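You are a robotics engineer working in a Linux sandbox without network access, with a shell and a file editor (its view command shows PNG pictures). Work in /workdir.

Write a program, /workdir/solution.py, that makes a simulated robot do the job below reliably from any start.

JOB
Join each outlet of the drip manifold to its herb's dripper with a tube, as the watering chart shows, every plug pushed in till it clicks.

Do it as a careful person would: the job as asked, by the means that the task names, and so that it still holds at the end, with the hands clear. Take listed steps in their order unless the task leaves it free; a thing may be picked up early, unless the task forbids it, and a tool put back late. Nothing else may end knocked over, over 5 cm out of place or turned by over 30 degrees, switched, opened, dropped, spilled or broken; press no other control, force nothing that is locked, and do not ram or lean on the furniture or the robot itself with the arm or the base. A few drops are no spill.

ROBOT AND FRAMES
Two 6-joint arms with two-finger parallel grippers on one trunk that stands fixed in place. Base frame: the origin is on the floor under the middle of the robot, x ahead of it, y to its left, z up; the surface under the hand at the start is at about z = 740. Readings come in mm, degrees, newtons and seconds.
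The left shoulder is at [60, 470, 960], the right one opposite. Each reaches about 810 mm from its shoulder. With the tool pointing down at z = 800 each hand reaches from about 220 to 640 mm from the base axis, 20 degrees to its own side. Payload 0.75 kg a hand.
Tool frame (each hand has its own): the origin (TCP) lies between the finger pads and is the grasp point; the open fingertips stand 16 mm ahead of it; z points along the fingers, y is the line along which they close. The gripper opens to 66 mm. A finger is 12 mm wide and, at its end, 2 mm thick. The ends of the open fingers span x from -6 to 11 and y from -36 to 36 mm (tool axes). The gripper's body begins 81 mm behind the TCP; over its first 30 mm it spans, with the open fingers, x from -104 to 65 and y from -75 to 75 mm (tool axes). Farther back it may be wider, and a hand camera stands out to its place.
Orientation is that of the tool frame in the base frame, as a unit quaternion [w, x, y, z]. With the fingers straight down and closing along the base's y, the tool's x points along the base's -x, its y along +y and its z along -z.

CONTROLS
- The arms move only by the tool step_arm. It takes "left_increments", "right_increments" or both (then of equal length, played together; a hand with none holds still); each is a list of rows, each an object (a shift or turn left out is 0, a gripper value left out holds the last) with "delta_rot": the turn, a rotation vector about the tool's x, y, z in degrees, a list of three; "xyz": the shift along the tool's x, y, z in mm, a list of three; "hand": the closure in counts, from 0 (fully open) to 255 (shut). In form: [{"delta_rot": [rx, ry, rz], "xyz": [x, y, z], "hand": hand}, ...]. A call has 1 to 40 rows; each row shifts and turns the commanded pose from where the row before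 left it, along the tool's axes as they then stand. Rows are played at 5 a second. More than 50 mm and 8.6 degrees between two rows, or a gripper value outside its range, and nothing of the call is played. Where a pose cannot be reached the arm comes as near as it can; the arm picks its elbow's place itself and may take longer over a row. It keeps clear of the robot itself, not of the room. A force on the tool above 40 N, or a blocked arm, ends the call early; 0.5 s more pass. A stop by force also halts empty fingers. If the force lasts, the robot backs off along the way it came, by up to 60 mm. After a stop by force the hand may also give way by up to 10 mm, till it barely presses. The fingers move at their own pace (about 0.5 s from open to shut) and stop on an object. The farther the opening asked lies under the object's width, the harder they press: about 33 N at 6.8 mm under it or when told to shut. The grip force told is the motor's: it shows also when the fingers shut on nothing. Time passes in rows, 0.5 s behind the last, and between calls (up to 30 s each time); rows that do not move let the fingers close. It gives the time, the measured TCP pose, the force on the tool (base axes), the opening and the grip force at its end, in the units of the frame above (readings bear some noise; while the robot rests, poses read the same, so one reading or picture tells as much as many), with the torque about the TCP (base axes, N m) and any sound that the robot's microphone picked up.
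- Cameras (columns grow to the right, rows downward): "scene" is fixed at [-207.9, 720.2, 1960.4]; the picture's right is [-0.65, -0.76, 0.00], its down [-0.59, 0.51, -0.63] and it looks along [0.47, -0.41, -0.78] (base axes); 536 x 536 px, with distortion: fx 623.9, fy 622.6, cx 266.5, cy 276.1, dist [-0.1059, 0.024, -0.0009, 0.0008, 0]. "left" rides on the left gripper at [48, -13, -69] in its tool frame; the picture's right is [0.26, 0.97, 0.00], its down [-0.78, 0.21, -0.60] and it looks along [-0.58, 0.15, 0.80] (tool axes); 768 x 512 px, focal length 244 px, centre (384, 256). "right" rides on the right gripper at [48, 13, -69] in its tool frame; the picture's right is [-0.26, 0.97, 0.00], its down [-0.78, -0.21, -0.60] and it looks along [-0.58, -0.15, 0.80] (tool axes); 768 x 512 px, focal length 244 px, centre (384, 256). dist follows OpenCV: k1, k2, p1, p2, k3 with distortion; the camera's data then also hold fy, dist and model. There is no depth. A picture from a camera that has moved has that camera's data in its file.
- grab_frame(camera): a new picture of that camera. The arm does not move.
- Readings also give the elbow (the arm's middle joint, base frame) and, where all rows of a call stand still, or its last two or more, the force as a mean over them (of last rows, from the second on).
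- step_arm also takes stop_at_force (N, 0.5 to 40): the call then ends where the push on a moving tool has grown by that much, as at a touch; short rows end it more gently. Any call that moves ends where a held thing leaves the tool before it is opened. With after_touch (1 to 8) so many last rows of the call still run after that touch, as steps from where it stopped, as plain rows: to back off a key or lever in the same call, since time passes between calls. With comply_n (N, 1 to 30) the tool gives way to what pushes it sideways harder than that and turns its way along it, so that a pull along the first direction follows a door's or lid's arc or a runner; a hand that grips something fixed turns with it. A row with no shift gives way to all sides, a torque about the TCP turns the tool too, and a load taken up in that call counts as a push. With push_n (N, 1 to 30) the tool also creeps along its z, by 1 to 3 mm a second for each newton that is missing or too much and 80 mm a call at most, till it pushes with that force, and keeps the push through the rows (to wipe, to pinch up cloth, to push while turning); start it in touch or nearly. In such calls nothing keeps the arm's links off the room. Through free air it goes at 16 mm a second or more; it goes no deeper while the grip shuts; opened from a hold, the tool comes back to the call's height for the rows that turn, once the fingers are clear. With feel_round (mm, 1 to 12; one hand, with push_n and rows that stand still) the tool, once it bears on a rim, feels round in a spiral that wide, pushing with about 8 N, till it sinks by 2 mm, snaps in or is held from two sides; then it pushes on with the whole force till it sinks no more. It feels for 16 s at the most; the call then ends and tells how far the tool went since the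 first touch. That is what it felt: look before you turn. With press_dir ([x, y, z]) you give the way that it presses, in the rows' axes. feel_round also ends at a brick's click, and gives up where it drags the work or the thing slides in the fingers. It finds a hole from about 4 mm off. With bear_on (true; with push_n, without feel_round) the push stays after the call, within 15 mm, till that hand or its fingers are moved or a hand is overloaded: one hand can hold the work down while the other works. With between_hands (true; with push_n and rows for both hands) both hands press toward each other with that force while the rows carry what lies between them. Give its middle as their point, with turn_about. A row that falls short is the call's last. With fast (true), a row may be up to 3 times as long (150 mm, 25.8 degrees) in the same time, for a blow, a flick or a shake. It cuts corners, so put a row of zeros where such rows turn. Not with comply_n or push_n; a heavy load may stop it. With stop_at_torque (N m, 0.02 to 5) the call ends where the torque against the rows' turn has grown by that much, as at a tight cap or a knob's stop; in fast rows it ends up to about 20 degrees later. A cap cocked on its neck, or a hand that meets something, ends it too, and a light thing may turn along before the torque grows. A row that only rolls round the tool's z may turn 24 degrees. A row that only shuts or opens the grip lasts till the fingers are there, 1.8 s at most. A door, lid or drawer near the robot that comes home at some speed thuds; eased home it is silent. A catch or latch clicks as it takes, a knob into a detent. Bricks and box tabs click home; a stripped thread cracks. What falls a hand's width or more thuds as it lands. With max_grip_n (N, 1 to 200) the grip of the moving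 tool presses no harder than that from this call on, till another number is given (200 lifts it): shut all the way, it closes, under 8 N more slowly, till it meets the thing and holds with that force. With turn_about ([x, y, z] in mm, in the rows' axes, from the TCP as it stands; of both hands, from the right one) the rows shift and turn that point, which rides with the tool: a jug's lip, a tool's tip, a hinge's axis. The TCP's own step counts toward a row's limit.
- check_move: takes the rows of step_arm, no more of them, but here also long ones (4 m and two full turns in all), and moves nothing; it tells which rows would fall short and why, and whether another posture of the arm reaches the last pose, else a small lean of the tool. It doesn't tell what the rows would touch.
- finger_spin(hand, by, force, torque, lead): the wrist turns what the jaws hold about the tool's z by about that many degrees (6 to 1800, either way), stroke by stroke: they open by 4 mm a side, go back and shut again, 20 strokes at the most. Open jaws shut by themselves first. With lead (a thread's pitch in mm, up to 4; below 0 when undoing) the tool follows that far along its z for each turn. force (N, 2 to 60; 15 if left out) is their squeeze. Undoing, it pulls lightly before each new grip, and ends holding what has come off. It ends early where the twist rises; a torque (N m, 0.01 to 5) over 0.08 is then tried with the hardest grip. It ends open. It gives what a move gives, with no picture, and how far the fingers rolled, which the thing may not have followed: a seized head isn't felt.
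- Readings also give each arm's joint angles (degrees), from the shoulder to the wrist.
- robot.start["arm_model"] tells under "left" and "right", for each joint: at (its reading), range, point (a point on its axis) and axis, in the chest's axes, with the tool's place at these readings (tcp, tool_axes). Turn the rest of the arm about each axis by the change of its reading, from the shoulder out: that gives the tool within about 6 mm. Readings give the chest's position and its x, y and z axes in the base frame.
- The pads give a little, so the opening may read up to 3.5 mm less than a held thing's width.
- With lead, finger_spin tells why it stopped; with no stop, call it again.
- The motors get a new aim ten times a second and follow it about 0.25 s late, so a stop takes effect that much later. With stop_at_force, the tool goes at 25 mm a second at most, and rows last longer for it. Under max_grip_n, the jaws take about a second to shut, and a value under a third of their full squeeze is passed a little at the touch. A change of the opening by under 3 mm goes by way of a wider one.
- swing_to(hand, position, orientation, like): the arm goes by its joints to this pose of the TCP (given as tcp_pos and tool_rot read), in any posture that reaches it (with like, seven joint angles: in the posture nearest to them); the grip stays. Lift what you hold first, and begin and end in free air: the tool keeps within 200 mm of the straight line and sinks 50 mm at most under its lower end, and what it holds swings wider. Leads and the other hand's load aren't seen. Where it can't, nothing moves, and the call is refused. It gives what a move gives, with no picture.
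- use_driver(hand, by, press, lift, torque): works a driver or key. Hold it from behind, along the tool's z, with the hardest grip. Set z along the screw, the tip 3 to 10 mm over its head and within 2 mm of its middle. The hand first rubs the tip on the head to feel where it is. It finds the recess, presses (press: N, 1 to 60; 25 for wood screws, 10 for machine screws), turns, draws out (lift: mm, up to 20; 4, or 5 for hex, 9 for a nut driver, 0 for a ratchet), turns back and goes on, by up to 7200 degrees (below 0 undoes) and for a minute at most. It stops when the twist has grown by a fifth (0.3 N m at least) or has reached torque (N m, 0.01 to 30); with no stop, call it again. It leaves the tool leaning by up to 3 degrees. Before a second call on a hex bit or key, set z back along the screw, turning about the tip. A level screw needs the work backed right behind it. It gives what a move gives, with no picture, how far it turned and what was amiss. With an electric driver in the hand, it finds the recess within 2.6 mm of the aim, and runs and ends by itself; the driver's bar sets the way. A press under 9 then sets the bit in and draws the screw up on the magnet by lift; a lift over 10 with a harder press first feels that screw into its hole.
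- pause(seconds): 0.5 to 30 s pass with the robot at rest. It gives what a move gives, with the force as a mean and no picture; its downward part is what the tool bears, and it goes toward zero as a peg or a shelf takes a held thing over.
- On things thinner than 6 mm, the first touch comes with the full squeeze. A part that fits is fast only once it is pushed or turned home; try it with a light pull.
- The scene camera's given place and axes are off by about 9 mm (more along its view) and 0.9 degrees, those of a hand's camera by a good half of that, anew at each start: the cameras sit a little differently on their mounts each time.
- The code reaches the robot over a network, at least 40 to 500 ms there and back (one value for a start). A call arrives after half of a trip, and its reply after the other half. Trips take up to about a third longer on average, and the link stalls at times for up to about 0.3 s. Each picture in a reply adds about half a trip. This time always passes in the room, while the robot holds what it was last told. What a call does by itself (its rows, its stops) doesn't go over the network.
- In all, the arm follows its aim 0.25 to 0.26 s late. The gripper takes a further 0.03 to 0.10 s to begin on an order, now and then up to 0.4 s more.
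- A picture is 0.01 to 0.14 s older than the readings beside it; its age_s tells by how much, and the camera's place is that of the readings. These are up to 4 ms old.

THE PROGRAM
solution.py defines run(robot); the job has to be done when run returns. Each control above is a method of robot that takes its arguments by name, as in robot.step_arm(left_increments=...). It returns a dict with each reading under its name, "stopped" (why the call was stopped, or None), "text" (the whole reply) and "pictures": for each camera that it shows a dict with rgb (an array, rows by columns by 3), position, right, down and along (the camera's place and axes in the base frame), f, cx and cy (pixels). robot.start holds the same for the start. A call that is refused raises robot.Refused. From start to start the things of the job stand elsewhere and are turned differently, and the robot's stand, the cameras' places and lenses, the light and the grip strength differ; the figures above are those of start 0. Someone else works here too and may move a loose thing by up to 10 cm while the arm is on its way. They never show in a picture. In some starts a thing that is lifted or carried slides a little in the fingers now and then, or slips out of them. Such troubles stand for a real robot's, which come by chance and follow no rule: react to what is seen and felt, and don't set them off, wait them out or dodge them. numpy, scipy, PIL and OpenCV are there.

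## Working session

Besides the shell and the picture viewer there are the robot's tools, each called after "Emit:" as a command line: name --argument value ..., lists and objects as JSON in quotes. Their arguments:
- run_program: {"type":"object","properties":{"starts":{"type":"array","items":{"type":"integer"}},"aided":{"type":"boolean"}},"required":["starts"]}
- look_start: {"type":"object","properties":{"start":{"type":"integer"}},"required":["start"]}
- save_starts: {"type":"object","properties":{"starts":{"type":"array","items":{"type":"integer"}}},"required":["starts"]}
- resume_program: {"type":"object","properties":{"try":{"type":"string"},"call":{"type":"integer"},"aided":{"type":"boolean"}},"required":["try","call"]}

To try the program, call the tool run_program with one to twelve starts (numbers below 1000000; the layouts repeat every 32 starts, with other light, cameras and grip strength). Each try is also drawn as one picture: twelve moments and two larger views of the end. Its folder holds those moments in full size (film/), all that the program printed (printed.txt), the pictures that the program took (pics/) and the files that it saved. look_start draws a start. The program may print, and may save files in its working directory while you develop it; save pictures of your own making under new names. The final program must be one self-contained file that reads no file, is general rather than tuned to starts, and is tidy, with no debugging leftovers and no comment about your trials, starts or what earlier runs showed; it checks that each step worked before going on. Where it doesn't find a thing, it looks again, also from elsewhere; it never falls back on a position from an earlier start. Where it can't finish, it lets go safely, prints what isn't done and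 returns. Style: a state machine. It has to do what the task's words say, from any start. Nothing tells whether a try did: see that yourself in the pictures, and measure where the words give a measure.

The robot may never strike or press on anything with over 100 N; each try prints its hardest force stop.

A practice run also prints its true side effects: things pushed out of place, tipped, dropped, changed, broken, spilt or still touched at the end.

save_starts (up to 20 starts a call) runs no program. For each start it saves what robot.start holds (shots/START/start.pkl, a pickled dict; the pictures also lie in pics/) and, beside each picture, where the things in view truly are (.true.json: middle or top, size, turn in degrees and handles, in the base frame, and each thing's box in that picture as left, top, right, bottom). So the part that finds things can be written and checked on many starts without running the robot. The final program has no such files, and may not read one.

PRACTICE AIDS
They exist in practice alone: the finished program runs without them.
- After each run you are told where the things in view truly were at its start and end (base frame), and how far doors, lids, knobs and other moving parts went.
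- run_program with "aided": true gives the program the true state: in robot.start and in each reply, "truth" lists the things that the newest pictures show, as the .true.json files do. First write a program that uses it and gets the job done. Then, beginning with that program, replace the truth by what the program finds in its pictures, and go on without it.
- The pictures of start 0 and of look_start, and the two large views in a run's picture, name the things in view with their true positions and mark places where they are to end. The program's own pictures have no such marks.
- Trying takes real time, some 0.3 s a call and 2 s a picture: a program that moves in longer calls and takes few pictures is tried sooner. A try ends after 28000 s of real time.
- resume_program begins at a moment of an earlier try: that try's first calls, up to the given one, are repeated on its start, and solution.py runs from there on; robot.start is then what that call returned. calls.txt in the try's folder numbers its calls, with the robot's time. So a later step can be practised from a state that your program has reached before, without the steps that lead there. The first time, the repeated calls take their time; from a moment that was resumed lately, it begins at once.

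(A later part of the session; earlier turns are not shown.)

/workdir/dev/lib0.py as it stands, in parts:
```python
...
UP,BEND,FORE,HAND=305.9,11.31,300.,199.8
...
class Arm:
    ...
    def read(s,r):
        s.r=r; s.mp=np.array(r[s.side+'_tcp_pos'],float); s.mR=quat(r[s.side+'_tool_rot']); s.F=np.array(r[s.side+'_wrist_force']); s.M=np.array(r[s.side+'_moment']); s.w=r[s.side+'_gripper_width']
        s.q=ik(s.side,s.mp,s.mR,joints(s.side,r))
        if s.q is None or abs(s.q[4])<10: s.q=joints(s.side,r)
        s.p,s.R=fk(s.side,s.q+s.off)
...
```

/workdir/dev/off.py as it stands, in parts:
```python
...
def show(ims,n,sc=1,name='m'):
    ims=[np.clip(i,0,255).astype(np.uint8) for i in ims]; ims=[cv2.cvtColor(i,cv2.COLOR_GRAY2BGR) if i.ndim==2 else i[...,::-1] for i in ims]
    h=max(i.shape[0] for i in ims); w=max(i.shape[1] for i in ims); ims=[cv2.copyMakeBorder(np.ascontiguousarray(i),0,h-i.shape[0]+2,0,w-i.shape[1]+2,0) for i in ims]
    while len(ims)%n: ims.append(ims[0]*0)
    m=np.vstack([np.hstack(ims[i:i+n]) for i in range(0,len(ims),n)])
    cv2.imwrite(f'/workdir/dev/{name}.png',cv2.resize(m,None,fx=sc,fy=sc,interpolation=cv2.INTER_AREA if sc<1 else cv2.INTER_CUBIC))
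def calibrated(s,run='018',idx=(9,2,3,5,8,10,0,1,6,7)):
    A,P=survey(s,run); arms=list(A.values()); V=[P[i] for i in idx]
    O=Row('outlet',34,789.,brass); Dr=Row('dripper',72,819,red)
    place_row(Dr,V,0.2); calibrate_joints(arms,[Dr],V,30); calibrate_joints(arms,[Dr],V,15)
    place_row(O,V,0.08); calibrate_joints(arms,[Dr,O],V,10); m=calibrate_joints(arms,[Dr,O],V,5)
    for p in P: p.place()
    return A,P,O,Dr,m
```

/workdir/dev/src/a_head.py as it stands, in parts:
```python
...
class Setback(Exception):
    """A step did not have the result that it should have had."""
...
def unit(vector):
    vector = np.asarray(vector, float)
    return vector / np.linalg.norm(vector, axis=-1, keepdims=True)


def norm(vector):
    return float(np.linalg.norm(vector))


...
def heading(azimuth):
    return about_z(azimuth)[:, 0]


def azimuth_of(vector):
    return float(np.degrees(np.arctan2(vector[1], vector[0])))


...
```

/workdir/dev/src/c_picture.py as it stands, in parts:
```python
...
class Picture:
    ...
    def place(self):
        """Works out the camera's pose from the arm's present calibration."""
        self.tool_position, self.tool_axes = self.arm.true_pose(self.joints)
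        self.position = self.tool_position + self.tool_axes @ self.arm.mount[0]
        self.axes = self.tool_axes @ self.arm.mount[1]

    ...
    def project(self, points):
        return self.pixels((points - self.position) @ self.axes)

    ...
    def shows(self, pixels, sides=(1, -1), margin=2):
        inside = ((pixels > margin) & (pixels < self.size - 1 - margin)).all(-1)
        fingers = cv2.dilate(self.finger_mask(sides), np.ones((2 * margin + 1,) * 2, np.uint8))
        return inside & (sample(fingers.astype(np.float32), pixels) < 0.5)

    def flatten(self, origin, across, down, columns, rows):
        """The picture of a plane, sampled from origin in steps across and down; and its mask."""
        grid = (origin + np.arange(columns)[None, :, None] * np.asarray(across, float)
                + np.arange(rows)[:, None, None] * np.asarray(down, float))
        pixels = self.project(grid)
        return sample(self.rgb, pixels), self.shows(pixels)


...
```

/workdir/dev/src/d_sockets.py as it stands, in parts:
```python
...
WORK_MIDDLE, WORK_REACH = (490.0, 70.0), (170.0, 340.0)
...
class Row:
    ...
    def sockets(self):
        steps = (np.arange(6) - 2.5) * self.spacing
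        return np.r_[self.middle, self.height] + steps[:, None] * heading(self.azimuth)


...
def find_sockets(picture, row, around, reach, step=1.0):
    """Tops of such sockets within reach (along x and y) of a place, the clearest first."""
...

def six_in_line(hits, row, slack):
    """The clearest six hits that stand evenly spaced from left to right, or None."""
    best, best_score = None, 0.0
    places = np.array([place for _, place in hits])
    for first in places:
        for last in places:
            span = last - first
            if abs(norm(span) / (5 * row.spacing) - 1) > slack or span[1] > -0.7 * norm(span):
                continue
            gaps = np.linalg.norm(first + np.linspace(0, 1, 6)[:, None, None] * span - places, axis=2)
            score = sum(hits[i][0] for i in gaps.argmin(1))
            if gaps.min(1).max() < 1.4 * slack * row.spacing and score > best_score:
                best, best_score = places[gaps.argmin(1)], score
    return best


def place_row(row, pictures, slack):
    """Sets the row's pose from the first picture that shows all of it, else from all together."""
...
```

```bash
cd /workdir/dev; python3 - <<'E'
s=open('src/d_sockets.py').read()
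s=s[:s.index('def six_in_line')]+'''def whole_row(picture, row):
    """The clearest six tops that stand evenly spaced from left to right, or None."""
    hits = [hit for hit in find_sockets(picture, row, WORK_MIDDLE, WORK_REACH) if hit[0] > 0.4]
    places = np.array([place for _, place in hits])
    best, best_score = None, 6 * 0.5
    for first in places:
        for last in places:
            span = last - first
            if abs(norm(span) / (5 * row.spacing) - 1) > 0.16 or span[1] > -0.6 * norm(span):
                continue
            gaps = np.linalg.norm(first + np.linspace(0, 1, 6)[:, None, None] * span - places, axis=2)
            score = sum(hits[i][0] for i in gaps.argmin(1))
            if gaps.min(1).max() < 0.28 * row.spacing and score > best_score:
                best, best_score = places[gaps.argmin(1)], score
    return best


def sightings(picture, row, tolerance, step=0.7):
    """The row's sockets that are seen near their places, as pairs of number and top."""
    seen = []
    tops = row.sockets()
    for number in np.flatnonzero(picture.shows(picture.project(tops), margin=8)):
        if unit(picture.position - tops[number])[2] > 0.42:
            hits = find_sockets(picture, row, tops[number], (tolerance, tolerance), step)
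            if hits and hits[0][0] > 0.45:
                seen.append((number, hits[0][1]))
    return seen


def adjust(arms, rows, seen):
    """Fits the joints' offsets and the rows' poses to what was seen; gives the misses in px."""
    seen = [(picture, row, [n for n, _ in pairs], picture.project(np.array([t for _, t in pairs])))
            for picture, row, pairs in seen if pairs]
    spread = np.tile([1.0, 0.3, 0.3, 2.5, 2.5, 2.5, 0.6, 0.6, 0.6], len(arms))

    def misses(values):
        for arm, own in zip(arms, values[:len(spread)].reshape(len(arms), -1)):
            arm.offsets, arm.tool_shift = own[:6].copy(), own[6:].copy()
        for row, own in zip(rows, values[len(spread):].reshape(-1, 3)):
            row.middle, row.azimuth = own[:2].copy(), own[2]
        for picture in {picture for picture, *_ in seen}:
            picture.place()
        return np.concatenate([(picture.project(row.sockets()[numbers]) - pixels).ravel()
                               for picture, row, numbers, pixels in seen])

    start = np.concatenate([np.r_[arm.offsets, arm.tool_shift] for arm in arms]
                           + [np.r_[row.middle, row.azimuth] for row in rows])
    fit = least_squares(lambda v: np.r_[misses(v), v[:len(spread)] / spread], start, loss="soft_l1")
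    return np.linalg.norm(misses(fit.x).reshape(-1, 2), axis=1)


def calibrate_joints(arms, rows, pictures):
    """Finds the rows, and the offsets of the joints with which all pictures agree on them."""
    seen = []
    for row in rows:
        for picture in pictures:
            six = whole_row(picture, row)
            if six is not None:
                row.middle, row.azimuth = six.mean(0)[:2], azimuth_of(six[-1] - six[0])
                seen.append((picture, row, list(enumerate(six))))
    if len({row.name for _, row, _ in seen}) < len(rows) or len({p.arm for p, *_ in seen}) < len(arms):
        raise Setback("the outlets and drippers are not all in sight")
    for tolerance in (14, 8, 4, None):
        misses = adjust(arms, rows, seen)
        for picture in pictures:
            picture.place()
        if tolerance:
            seen = [(picture, row, sightings(picture, row, tolerance))
                    for picture in pictures for row in rows]
    for arm in arms:
        if sum(len(pairs) for picture, _, pairs in seen if picture.arm is arm) < 14:
            raise Setback(f"the {arm.side} camera has seen too few sockets")
    if np.percentile(misses, 80) > 1.5:
        raise Setback("the pictures of the sockets disagree")
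    return misses


'''
open('src/d_sockets.py','w').write(s)
s=open('off.py').read()
s=s[:s.index("    place_row(Dr")]+"    m=calibrate_joints(arms,[O,Dr],V)\n    for p in P: p.place()\n    return A,P,O,Dr,m\n"
open('off.py','w').write(s)
E
cat > e.py <<'E'
exec(open('/workdir/dev/off.py').read())
ims=[]; ch=[]
for s in range(12):
    try: A,P,O,Dr,m=calibrated(s)
    except Setback as e: print(s,e); continue
    print(s,'n',len(m),'med %.2f max %.1f'%(np.median(m),m.max()),O.middle,'%.0f'%O.azimuth,Dr.middle,'%.0f'%Dr.azimuth,[a.offsets for a in A.values()])
    h=heading(Dr.azimuth); f=np.cross(h,UP)
    if s<4:
        for i in (3,9,10): ims.append(P[i].flatten(np.r_[Dr.middle,810]-h*230+f*28,h/1.7,-UP/1.7,782,120)[0])
    ch.append(P[4].rgb[::-1,::-1][200:,100:])
show(ims,2); show(ch,3,0.8,'m1')
E
python3 e.py
```

```text
0 n 48 med 0.30 max 3.0 [441.23  62.73] -90 [551.12  70.59] -93 [array([ 0.05, -0.11,  0.  , -2.08, -2.26, -6.06]), array([-0.24,  0.1 ,  0.1 , -1.76,  0.48,  0.37])]
1 the outlets and drippers are not all in sight
2 n 38 med 0.37 max 1.2 [418.19  96.04] -91 [523.71  81.51] -91 [array([ 1.2 , -0.29, -0.05, -2.5 ,  2.55,  6.08]), array([ 1.47,  0.28, -0.1 , -3.47,  0.03,  1.06])]
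3 n 52 med 0.29 max 1.0 [419.88  86.26] -94 [540.79  92.43] -89 [array([-0.56, -0.03,  0.15,  0.96, -1.35,  0.61]), array([-1.62,  0.2 , -0.71,  3.57,  1.33, -2.93])]
4 n 49 med 0.48 max 2.3 [425.63  96.18] -90 [520.57 113.04] -89 [array([ 0.48, -0.09, -0.26, -2.37,  2.2 ,  5.63]), array([-0.09,  0.2 , -0.05,  0.15,  2.61, -1.23])]
5 n 57 med 0.44 max 4.2 [431.89 155.97] -89 [510.87 125.52] -91 [array([-0.77,  0.12,  0.05,  3.53,  2.31,  0.51]), array([-1.56,  0.24, -0.36,  5.49,  1.4 , -0.05])]
6 n 59 med 0.50 max 1.5 [432.99  95.75] -86 [510.57  86.61] -90 [array([ 1.72,  0.12, -0.03, -2.64,  1.97, -1.58]), array([-0.15, -0.26,  0.13,  2.63, -0.59,  2.08])]
7 n 36 med 0.27 max 0.9 [400.91  68.68] -85 [509.12  59.77] -91 [array([-0.39,  0.  , -0.1 , -0.4 , -1.83, -0.4 ]), array([-0.43,  0.13, -0.08, -0.76,  1.07, -1.04])]
8 the outlets and drippers are not all in sight
9 the outlets and drippers are not all in sight
10 n 49 med 0.39 max 1.2 [408.31  91.75] -99 [523.99  88.09] -90 [array([ 2.27, -0.19,  0.01, -4.38,  1.95,  4.26]), array([-0.99, -0.18,  0.18,  3.46, -0.68, -1.43])]
11 n 42 med 0.42 max 3.2 [404.31  87.18] -98 [523.68  77.74] -93 [array([ 0.13, -0.11,  0.09, -0.15,  0.13,  0.81]), array([ 0.1 ,  0.37, -0.5 , -0.48,  0.15, -1.93])]
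```

View /workdir/dev/m.png

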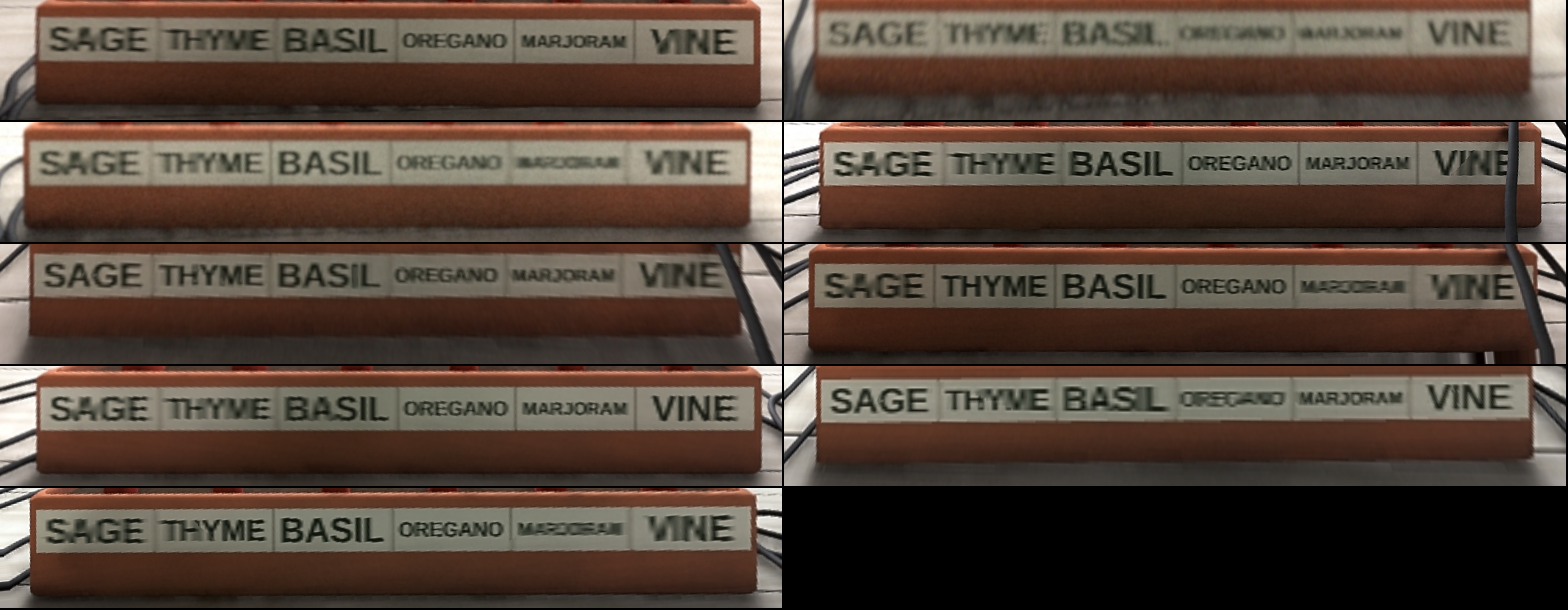

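View /workdir/dev/m1.png

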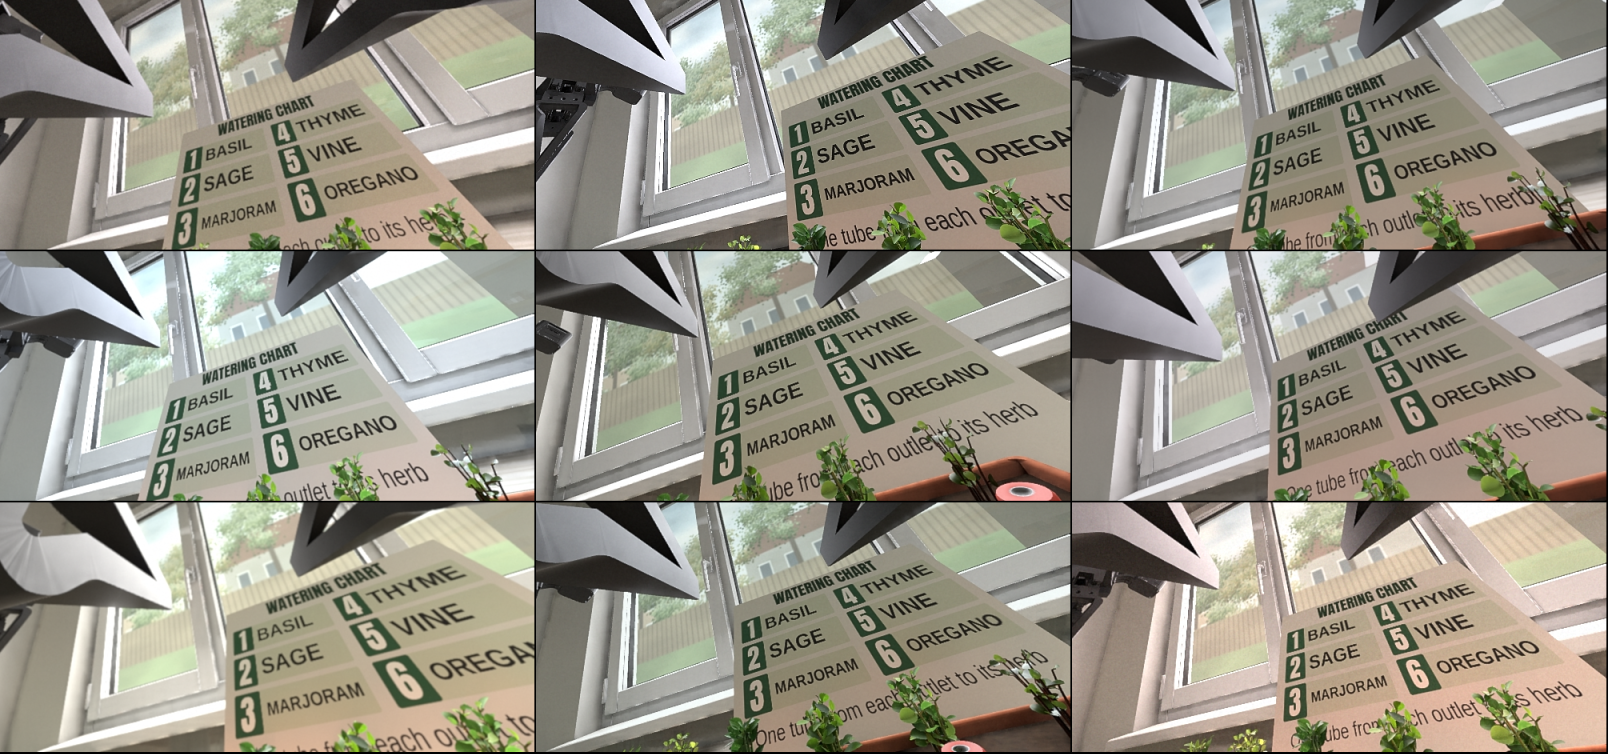

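```bash
cd /workdir; ls; ls dev dev/src runs; cat dev/src/a_head.py dev/src/b_arm.py
```

```text
dev
pics
runs
shots
solution.py
start0
dev:
ba0.py
ba1.py
e.py
e1.py
err.py
fing.pkl
lib0.py
m.png
m1.png
m2.py
m3.py
mont.py
mont2.py
off.py
src
views0.pkl
views1.pkl

dev/src:
a_head.py
b_arm.py
c_picture.py
d_sockets.py
e_plugs.py

runs:
002_start1
004_start0
005_start0
006_start0
007_start0
008_start0
009_start0
010_start0
011_start0
012_start0
013_start0
014_start0
015_start0
015_start1
015_start2
016_start0
017_start0
018_start0
018_start1
018_start10
018_start11
018_start2
018_start3
018_start4
018_start5
018_start6
018_start7
018_start8
018_start9
"""Joins each outlet of the drip manifold to its herb's dripper, as the chart shows.

The hands share the work on a tube. The holder picks it up just behind one plug and lets the
other plug hang; the inserter takes that plug in the air and pushes it into the dripper, then
takes the first plug from the holder and pushes it into the outlet.

Lengths are in mm, angles in degrees, forces in newtons; places are in the base frame.
"""
from dataclasses import dataclass

import cv2
import numpy as np
from scipy.optimize import least_squares, linear_sum_assignment
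from scipy.spatial.transform import Rotation

TABLE_Z = 740.0
UP = np.array([0.0, 0.0, 1.0])


class Setback(Exception):
    """A step did not have the result that it should have had."""


# ---------------------------------------------------------------------------------- geometry

def unit(vector):
    vector = np.asarray(vector, float)
    return vector / np.linalg.norm(vector, axis=-1, keepdims=True)


def norm(vector):
    return float(np.linalg.norm(vector))


def turn(rotation_vector):
    return cv2.Rodrigues(np.radians(np.asarray(rotation_vector, float)))[0]


def turn_of(matrix):
    return np.degrees(Rotation.from_matrix(matrix).as_rotvec())


def about_y(angle):
    c, s = np.cos(np.radians(angle)), np.sin(np.radians(angle))
    return np.array([[c, 0, s], [0, 1, 0], [-s, 0, c]])


def about_z(angle):
    c, s = np.cos(np.radians(angle)), np.sin(np.radians(angle))
    return np.array([[c, -s, 0], [s, c, 0], [0, 0, 1]])


def heading(azimuth):
    return about_z(azimuth)[:, 0]


def azimuth_of(vector):
    return float(np.degrees(np.arctan2(vector[1], vector[0])))


def angle_between(a, b):
    return float(np.degrees(np.arccos(np.clip(unit(a) @ unit(b), -1, 1))))


def aligning(a, b):
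    """The smallest rotation that takes direction a to direction b."""
    axis = np.cross(a, b)
    return turn(axis / max(norm(axis), 1e-9) * angle_between(a, b))


def pointing(azimuth, pitch):
    """Tool axes: the fingers are raised by pitch from straight down, the camera below them."""
    return about_z(azimuth) @ about_y(-pitch) @ np.diag([-1.0, 1.0, -1.0])


# -------------------------------------------------------------------------------------- arms

UPPER_ARM, ELBOW_OFFSET, FOREARM, HAND = 305.9, 11.31, 300.0, 199.8
JOINT_LOW = np.array([-170, -100, 5, -170, -100, -170.0])
JOINT_HIGH = np.array([170, 67, 170, 170, 121, 170.0])
DEAD_BAND = np.array([0.3, 0.6, 0.5, 0.15, 0.15, 0.15])
FINGER_TIP, PAD_MIDDLE, FULL_OPENING = 16.0, 2.5, 66.0


class Arm:
    """One arm with its hand and camera.

    joints is what the motors read, offsets what they are off by, and aim what they were last
    told; position and axes are the best knowledge of the true tool pose.
    """

    def __init__(self, robot, side):
        self.robot, self.side = robot, side
        self.sign = 1 if side == "left" else -1
        self.shoulder = np.array([60.0, 470.0 * self.sign, 960.0])
        self.offsets = np.zeros(6)
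        self.tool_shift = np.zeros(3)
        self.heard = ""
        position, axes = self._take_readings(robot.start)
        self.aim = self.joints.copy()
        camera = robot.start["pictures"][side]
        self.told_mount = (axes.T @ (np.array(camera["position"]) - position),
                           axes.T @ camera_axes(camera))
        self.mount = self.told_mount

    def forward(self, joints):
        waist = about_z(joints[0])
        forearm = waist @ about_y(joints[1] + joints[2])
        axes = forearm @ about_z(joints[3]) @ about_y(joints[4]) @ about_z(joints[5])
        elbow = self.shoulder + UPPER_ARM * (waist @ about_y(joints[1] + ELBOW_OFFSET))[:, 2]
        return elbow + FOREARM * forearm[:, 2] + HAND * axes[:, 2], axes

    def true_pose(self, joints):
        position, axes = self.forward(joints + self.offsets)
        return position + axes @ self.tool_shift, axes

    def solve(self, position, axes):
        """The joint readings at which the tool truly has this pose, or None."""
        wrist = position - axes @ (self.tool_shift + [0, 0, HAND]) - self.shoulder
        span = norm(wrist)
        if not 150 < span < UPPER_ARM + FOREARM - 4:
            return None
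        lean = np.degrees(np.arctan2(np.hypot(wrist[0], wrist[1]), wrist[2]))
        upper, fore = (np.degrees(np.arccos((a * a + span * span - b * b) / (2 * a * span)))
                       for a, b in ((UPPER_ARM, FOREARM), (FOREARM, UPPER_ARM)))
        arm = [azimuth_of(wrist), lean - upper - ELBOW_OFFSET, upper + fore + ELBOW_OFFSET]
        rest = (about_z(arm[0]) @ about_y(lean + fore)).T @ axes
        roll, twist = azimuth_of(rest[:, 2]), azimuth_of([-rest[2, 0], rest[2, 1]])
        bend = np.degrees(np.arccos(np.clip(rest[2, 2], -1, 1)))
        choices = [np.array(arm + wrist_joints) - self.offsets for wrist_joints in
                   ([roll, bend, twist], [roll % 360 - 180, -bend, twist % 360 - 180])]
        choices = [q for q in choices if (q > JOINT_LOW).all() and (q < JOINT_HIGH).all()]
        return min(choices, key=lambda q: abs(q[3] - 0.4 * self.joints[3]), default=None)

    def jacobian(self, joints, point=(0, 0, 0)):
        """Shift of a point on the tool, and turn of the tool, for a degree of each joint."""
        position, axes = self.forward(joints)
        columns = []
        for step in 0.01 * np.eye(6):
            moved, turned = self.forward(joints + step)
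            spin = turned @ axes.T
            columns.append(np.r_[moved - position + (turned - axes) @ point,
                                 np.degrees([spin[2, 1], spin[0, 2], spin[1, 0]])])
        return np.array(columns).T / 0.01

    def _matched(self, joints, position, axes):
        """The coarse joint readings, trimmed to agree with the finer pose reading."""
        model_position, model_axes = self.forward(joints)
        miss = np.r_[position - model_position, turn_of(axes @ model_axes.T)]
        weight = np.array([5, 5, 5, 12, 12, 12.0])
        system = np.vstack([self.jacobian(joints) * weight[:, None], 3 * np.eye(6)])
        return joints + np.linalg.lstsq(system, np.r_[miss * weight, np.zeros(6)], rcond=None)[0]

    def _take_readings(self, reply):
        w, x, y, z = reply[self.side + "_tool_rot"]
        axes = Rotation.from_quat([x, y, z, w]).as_matrix()
        position = np.array(reply[self.side + "_tcp_pos"], float)
        joints = np.delete(np.array(reply[self.side + "_joint angles"], float), 2)
        joints *= [self.sign * -1, 1, 1, self.sign * -1, 1, self.sign * -1]
        self.joints = self._matched(joints, position, axes)
        self.opening = float(reply[self.side + "_gripper_width"])
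        self.force = np.array(reply[self.side + "_wrist_force"], float)
        return position, axes

    @property
    def position(self):
        return self.true_pose(self.joints)[0]

    @property
    def axes(self):
        return self.true_pose(self.joints)[1]

    def look(self):
        camera = self.robot.grab_frame(camera=self.side)["pictures"][self.side]
        axes = camera_axes(camera) @ self.told_mount[1].T
        position = np.array(camera["position"]) - axes @ self.told_mount[0]
        self.joints = self._matched(self.joints, position, axes)
        return Picture(self, camera)
```

```bash
cd /workdir; cat dev/src/c_picture.py dev/src/d_sockets.py
```

```text
# ---------------------------------------------------------------------------------- pictures

def camera_axes(camera):
    left, _, right = np.linalg.svd(np.array([camera["right"], camera["down"], camera["along"]]).T)
    return left @ right


def sample(image, pixels):
    """Bilinear samples of the image at an array of (column, row) pairs."""
    flat = np.asarray(pixels, np.float32).reshape(-1, 2)
    padded = np.zeros((-(-len(flat) // 512) * 512, 2), np.float32)
    padded[:len(flat)] = flat
    values = cv2.remap(image, padded.reshape(-1, 512, 2), None, cv2.INTER_LINEAR,
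                       borderMode=cv2.BORDER_REPLICATE)
    return values.reshape(len(padded), -1)[:len(flat)].reshape(pixels.shape[:-1] + image.shape[2:])


def ramp(value, low, high):
    return np.clip((value - low) / (high - low), 0, 1)


def finger_outline(half_opening, side):
    """Tool-frame corners of a finger's end, each followed by a point up its edge."""
    return np.array([[7.7, 0, FINGER_TIP], [13.0, 11.3, -10], [-2.6, 0, FINGER_TIP],
                     [-10.7, 1.9, -10]]) * [1, side, 1] + [0, side * half_opening, 0]


class Picture:
    """A hand camera's picture, with the joint readings at which it was taken."""

    def __init__(self, arm, camera):
        self.arm, self.joints, self.opening = arm, arm.joints.copy(), arm.opening
        self.rgb = np.asarray(camera["rgb"], np.float32)
        self.focal, self.centre = float(camera["f"]), np.array([camera["cx"], camera["cy"]], float)
        self.size = np.array(self.rgb.shape[1::-1])
        self.place()

    def place(self):
        """Works out the camera's pose from the arm's present calibration."""
        self.tool_position, self.tool_axes = self.arm.true_pose(self.joints)
        self.position = self.tool_position + self.tool_axes @ self.arm.mount[0]
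        self.axes = self.tool_axes @ self.arm.mount[1]

    def pixels(self, in_camera):
        return in_camera[..., :2] / np.maximum(in_camera[..., 2:], 1) * self.focal + self.centre

    def project(self, points):
        return self.pixels((points - self.position) @ self.axes)

    def ray(self, pixels):
        flat = (np.asarray(pixels, float) - self.centre) / self.focal
        return unit(np.concatenate([flat, np.ones(flat.shape[:-1] + (1,))], -1) @ self.axes.T)

    def at_height(self, pixels, height):
        ray = self.ray(pixels)
        return self.position + ray * (height - self.position[2]) / np.minimum(ray[..., 2:], -1e-3)

    def finger_mask(self, sides=(1, -1)):
        """Where the hand's own fingers are in the picture."""
        mask = np.zeros(self.rgb.shape[:2], np.uint8)
        for side in sides:
            tip, outer, far_tip, inner = finger_outline(self.opening / 2, side)
            corners = np.array([tip, far_tip, tip + 2.3 * (outer - tip),
                                far_tip + 3.2 * (inner - far_tip),
                                tip + [12, side * 45, -60], tip + [0, side * 45, -85]])
            hull = cv2.convexHull(self.project(self.tool_position + corners @ self.tool_axes.T)
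                                  .astype(np.float32))
            cv2.fillConvexPoly(mask, np.round(hull).astype(np.int32), 1)
        return mask

    def shows(self, pixels, sides=(1, -1), margin=2):
        inside = ((pixels > margin) & (pixels < self.size - 1 - margin)).all(-1)
        fingers = cv2.dilate(self.finger_mask(sides), np.ones((2 * margin + 1,) * 2, np.uint8))
        return inside & (sample(fingers.astype(np.float32), pixels) < 0.5)

    def flatten(self, origin, across, down, columns, rows):
        """The picture of a plane, sampled from origin in steps across and down; and its mask."""
        grid = (origin + np.arange(columns)[None, :, None] * np.asarray(across, float)
                + np.arange(rows)[:, None, None] * np.asarray(down, float))
        pixels = self.project(grid)
        return sample(self.rgb, pixels), self.shows(pixels)


def calibrate_mount(arm, pictures):
    """Finds the camera's place on the hand from the outline of the open finger ends."""
    brightest = np.max([picture.rgb.max(2) for picture in pictures], 0)
    project = pictures[0].pixels
    told_position, told_axes = arm.told_mount
    points, normals = [], []
    for side in (1, -1):
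        corners = finger_outline(pictures[0].opening / 2, side)
        flat = project((corners - told_position) @ told_axes)
        for a, b, steps in ((0, 2, np.linspace(0.2, 0.8, 6)), (0, 1, np.linspace(0.15, 1, 10)),
                            (2, 3, np.linspace(0.1, 1, 10))):
            normal = unit(flat[b] - flat[a])[::-1] * [1, -1]
            normal *= np.sign((flat[a] - flat.mean(0)) @ normal)
            points.append(corners[a] + steps[:, None] * (corners[b] - corners[a]))
            normals.append(np.tile(normal, (len(steps), 1)))
    points, normals = np.vstack(points), np.vstack(normals)

    def outline(error):
        return project((points - told_position - error[:3]) @ (turn(error[3:]) @ told_axes))

    shifts = np.stack(np.meshgrid(*[np.arange(-16.5, 17, 1.5)] * 3), -1).reshape(-1, 3)
    guesses = project((points - told_position - shifts[:, None]) @ told_axes)
    soft = cv2.GaussianBlur(np.minimum(brightest, 150), (0, 0), 2)
    contrast = (sample(soft, guesses + 4 * normals) - sample(soft, guesses - 4 * normals)).mean(1)
    error = np.r_[shifts[contrast.argmax()], np.zeros(3)]
    for window in (6, 3):
        steps = np.arange(-window, window + 0.01, 0.25)
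        scan = outline(error)[:, None] + steps[:, None] * normals[:, None]
        rise = sample(brightest, scan + normals[:, None]) - sample(brightest, scan - normals[:, None])
        edges, clear = scan[np.arange(len(scan)), rise.argmax(1)], rise.max(1) > 25
        fit = least_squares(lambda e: np.r_[2 * clear * ((outline(e) - edges) * normals).sum(1),
                                            e / [5, 5, 5, 0.35, 0.35, 0.35]], error, loss="soft_l1")
        error = fit.x
    if (clear & (np.abs(fit.fun[:len(clear)]) < 2)).mean() < 0.75:
        raise Setback(f"the {arm.side} finger ends do not stand out in the pictures")
    arm.mount = (told_position + error[:3], turn(error[3:]) @ told_axes)


# ----------------------------------------------------------------------------------- sockets

SOCKET_RADIUS, HOLE_RADIUS = 9.0, 3.6
WORK_MIDDLE, WORK_REACH = (490.0, 70.0), (170.0, 340.0)


@dataclass
class Row:
    """Six sockets in a line, from left to right."""
    name: str
    spacing: float
    height: float
    colour: object
    middle: np.ndarray = None
    azimuth: float = -90.0

    def sockets(self):
        steps = (np.arange(6) - 2.5) * self.spacing
        return np.r_[self.middle, self.height] + steps[:, None] * heading(self.azimuth)


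def shades(rgb):
    """How far green lies under red, and blue under green, as shares of red."""
    red = rgb[..., 0] + 12
    return (rgb[..., 0] - rgb[..., 1]) / red, (rgb[..., 1] - rgb[..., 2]) / red


def brass(rgb):
    redder, yellower = shades(rgb)
    return ramp(yellower, 0.15, 0.35) * ramp(redder, -0.04, 0.03) * ramp(redder, 0.4, 0.3)


def red(rgb):
    redder, yellower = shades(rgb)
    return ramp(redder, 0.2, 0.4) * ramp(yellower, 0.14, 0.07)


def ring_score(image, shown, step):
    """For each place of a flattened picture, how well its edges follow circles around it."""
    image = cv2.GaussianBlur(image, (0, 0), 0.45 / step)
    across, down = (cv2.Sobel(image, cv2.CV_32F, *order, scale=1 / (8 * step))
                    for order in ((1, 0), (0, 1)))
    strength = (across ** 2 + down ** 2).sum(2) + 15 ** 2
    double_cos = (across ** 2 - down ** 2).sum(2) / strength * shown
    double_sin = 2 * (across * down).sum(2) / strength * shown
    reach = int((SOCKET_RADIUS + 2) / step)
    y, x = np.mgrid[-reach:reach + 1, -reach:reach + 1] * step
    bands = [np.exp(-0.5 * ((np.hypot(x, y) - radius) / 0.6) ** 2)
             for radius in (HOLE_RADIUS, SOCKET_RADIUS)]
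    kernel = sum(band / band.sum() for band in bands) / len(bands)
    twice = 2 * np.arctan2(y, x)
    return (cv2.filter2D(double_cos.astype(np.float32), -1, kernel * np.cos(twice))
            + cv2.filter2D(double_sin.astype(np.float32), -1, kernel * np.sin(twice)))


def find_sockets(picture, row, around, reach, step=1.0):
    """Tops of such sockets within reach (along x and y) of a place, the clearest first."""
    margin = SOCKET_RADIUS + 4
    columns, rows = (2 * int((r + margin) / step) + 1 for r in reach)
    origin = np.array([around[0] - columns // 2 * step, around[1] - rows // 2 * step, row.height])
    image, shown = picture.flatten(origin, [step, 0, 0], [0, step, 0], columns, rows)
    tinted = cv2.blur(row.colour(image) * shown.astype(np.float32), (int(26 / step) | 1,) * 2)
    score = ring_score(image, shown, step) * (tinted > 0.03)
    peaks = (score == cv2.dilate(score, np.ones((int(15 / step) | 1,) * 2))) & (score > 0.3)
    edge = int(margin / step)
    found = []
    for y, x in np.argwhere(peaks[edge:-edge, edge:-edge]) + edge:
        trim = [(line[0] - line[2]) / (2 * (line[0] - 2 * line[1] + line[2]) - 1e-9)
                for line in (score[y, x - 1:x + 2], score[y - 1:y + 2, x])]
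        found.append((float(score[y, x]), origin + step * np.array([x + trim[0], y + trim[1], 0])))
    return sorted(found, key=lambda hit: -hit[0])


def whole_row(picture, row):
    """The clearest six tops that stand evenly spaced from left to right, or None."""
    hits = [hit for hit in find_sockets(picture, row, WORK_MIDDLE, WORK_REACH) if hit[0] > 0.4]
    places = np.array([place for _, place in hits])
    best, best_score = None, 6 * 0.5
    for first in places:
        for last in places:
            span = last - first
            if abs(norm(span) / (5 * row.spacing) - 1) > 0.16 or span[1] > -0.6 * norm(span):
                continue
            gaps = np.linalg.norm(first + np.linspace(0, 1, 6)[:, None, None] * span - places, axis=2)
            score = sum(hits[i][0] for i in gaps.argmin(1))
            if gaps.min(1).max() < 0.28 * row.spacing and score > best_score:
                best, best_score = places[gaps.argmin(1)], score
    return best


def sightings(picture, row, tolerance, step=0.7):
    """The row's sockets that are seen near their places, as pairs of number and top."""
    seen = []
    tops = row.sockets()
    for number in np.flatnonzero(picture.shows(picture.project(tops), margin=8)):
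        if unit(picture.position - tops[number])[2] > 0.42:
            hits = find_sockets(picture, row, tops[number], (tolerance, tolerance), step)
            if hits and hits[0][0] > 0.45:
                seen.append((number, hits[0][1]))
    return seen


def adjust(arms, rows, seen):
    """Fits the joints' offsets and the rows' poses to what was seen; gives the misses in px."""
    seen = [(picture, row, [n for n, _ in pairs], picture.project(np.array([t for _, t in pairs])))
            for picture, row, pairs in seen if pairs]
    spread = np.tile([1.0, 0.3, 0.3, 2.5, 2.5, 2.5, 0.6, 0.6, 0.6], len(arms))

    def misses(values):
        for arm, own in zip(arms, values[:len(spread)].reshape(len(arms), -1)):
            arm.offsets, arm.tool_shift = own[:6].copy(), own[6:].copy()
        for row, own in zip(rows, values[len(spread):].reshape(-1, 3)):
            row.middle, row.azimuth = own[:2].copy(), own[2]
        for picture in {picture for picture, *_ in seen}:
            picture.place()
        return np.concatenate([(picture.project(row.sockets()[numbers]) - pixels).ravel()
                               for picture, row, numbers, pixels in seen])

    start = np.concatenate([np.r_[arm.offsets, arm.tool_shift] for arm in arms]
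                           + [np.r_[row.middle, row.azimuth] for row in rows])
    fit = least_squares(lambda v: np.r_[misses(v), v[:len(spread)] / spread], start, loss="soft_l1")
    return np.linalg.norm(misses(fit.x).reshape(-1, 2), axis=1)


def calibrate_joints(arms, rows, pictures):
    """Finds the rows, and the offsets of the joints with which all pictures agree on them."""
    seen = []
    for row in rows:
        for picture in pictures:
            six = whole_row(picture, row)
            if six is not None:
                row.middle, row.azimuth = six.mean(0)[:2], azimuth_of(six[-1] - six[0])
                seen.append((picture, row, list(enumerate(six))))
    if len({row.name for _, row, _ in seen}) < len(rows) or len({p.arm for p, *_ in seen}) < len(arms):
        raise Setback("the outlets and drippers are not all in sight")
    for tolerance in (14, 8, 4, None):
        misses = adjust(arms, rows, seen)
        for picture in pictures:
            picture.place()
        if tolerance:
            seen = [(picture, row, sightings(picture, row, tolerance))
                    for picture in pictures for row in rows]
    for arm in arms:
        if sum(len(pairs) for picture, _, pairs in seen if picture.arm is arm) < 14:
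            raise Setback(f"the {arm.side} camera has seen too few sockets")
    if np.percentile(misses, 80) > 1.5:
        raise Setback("the pictures of the sockets disagree")
    return misses
```

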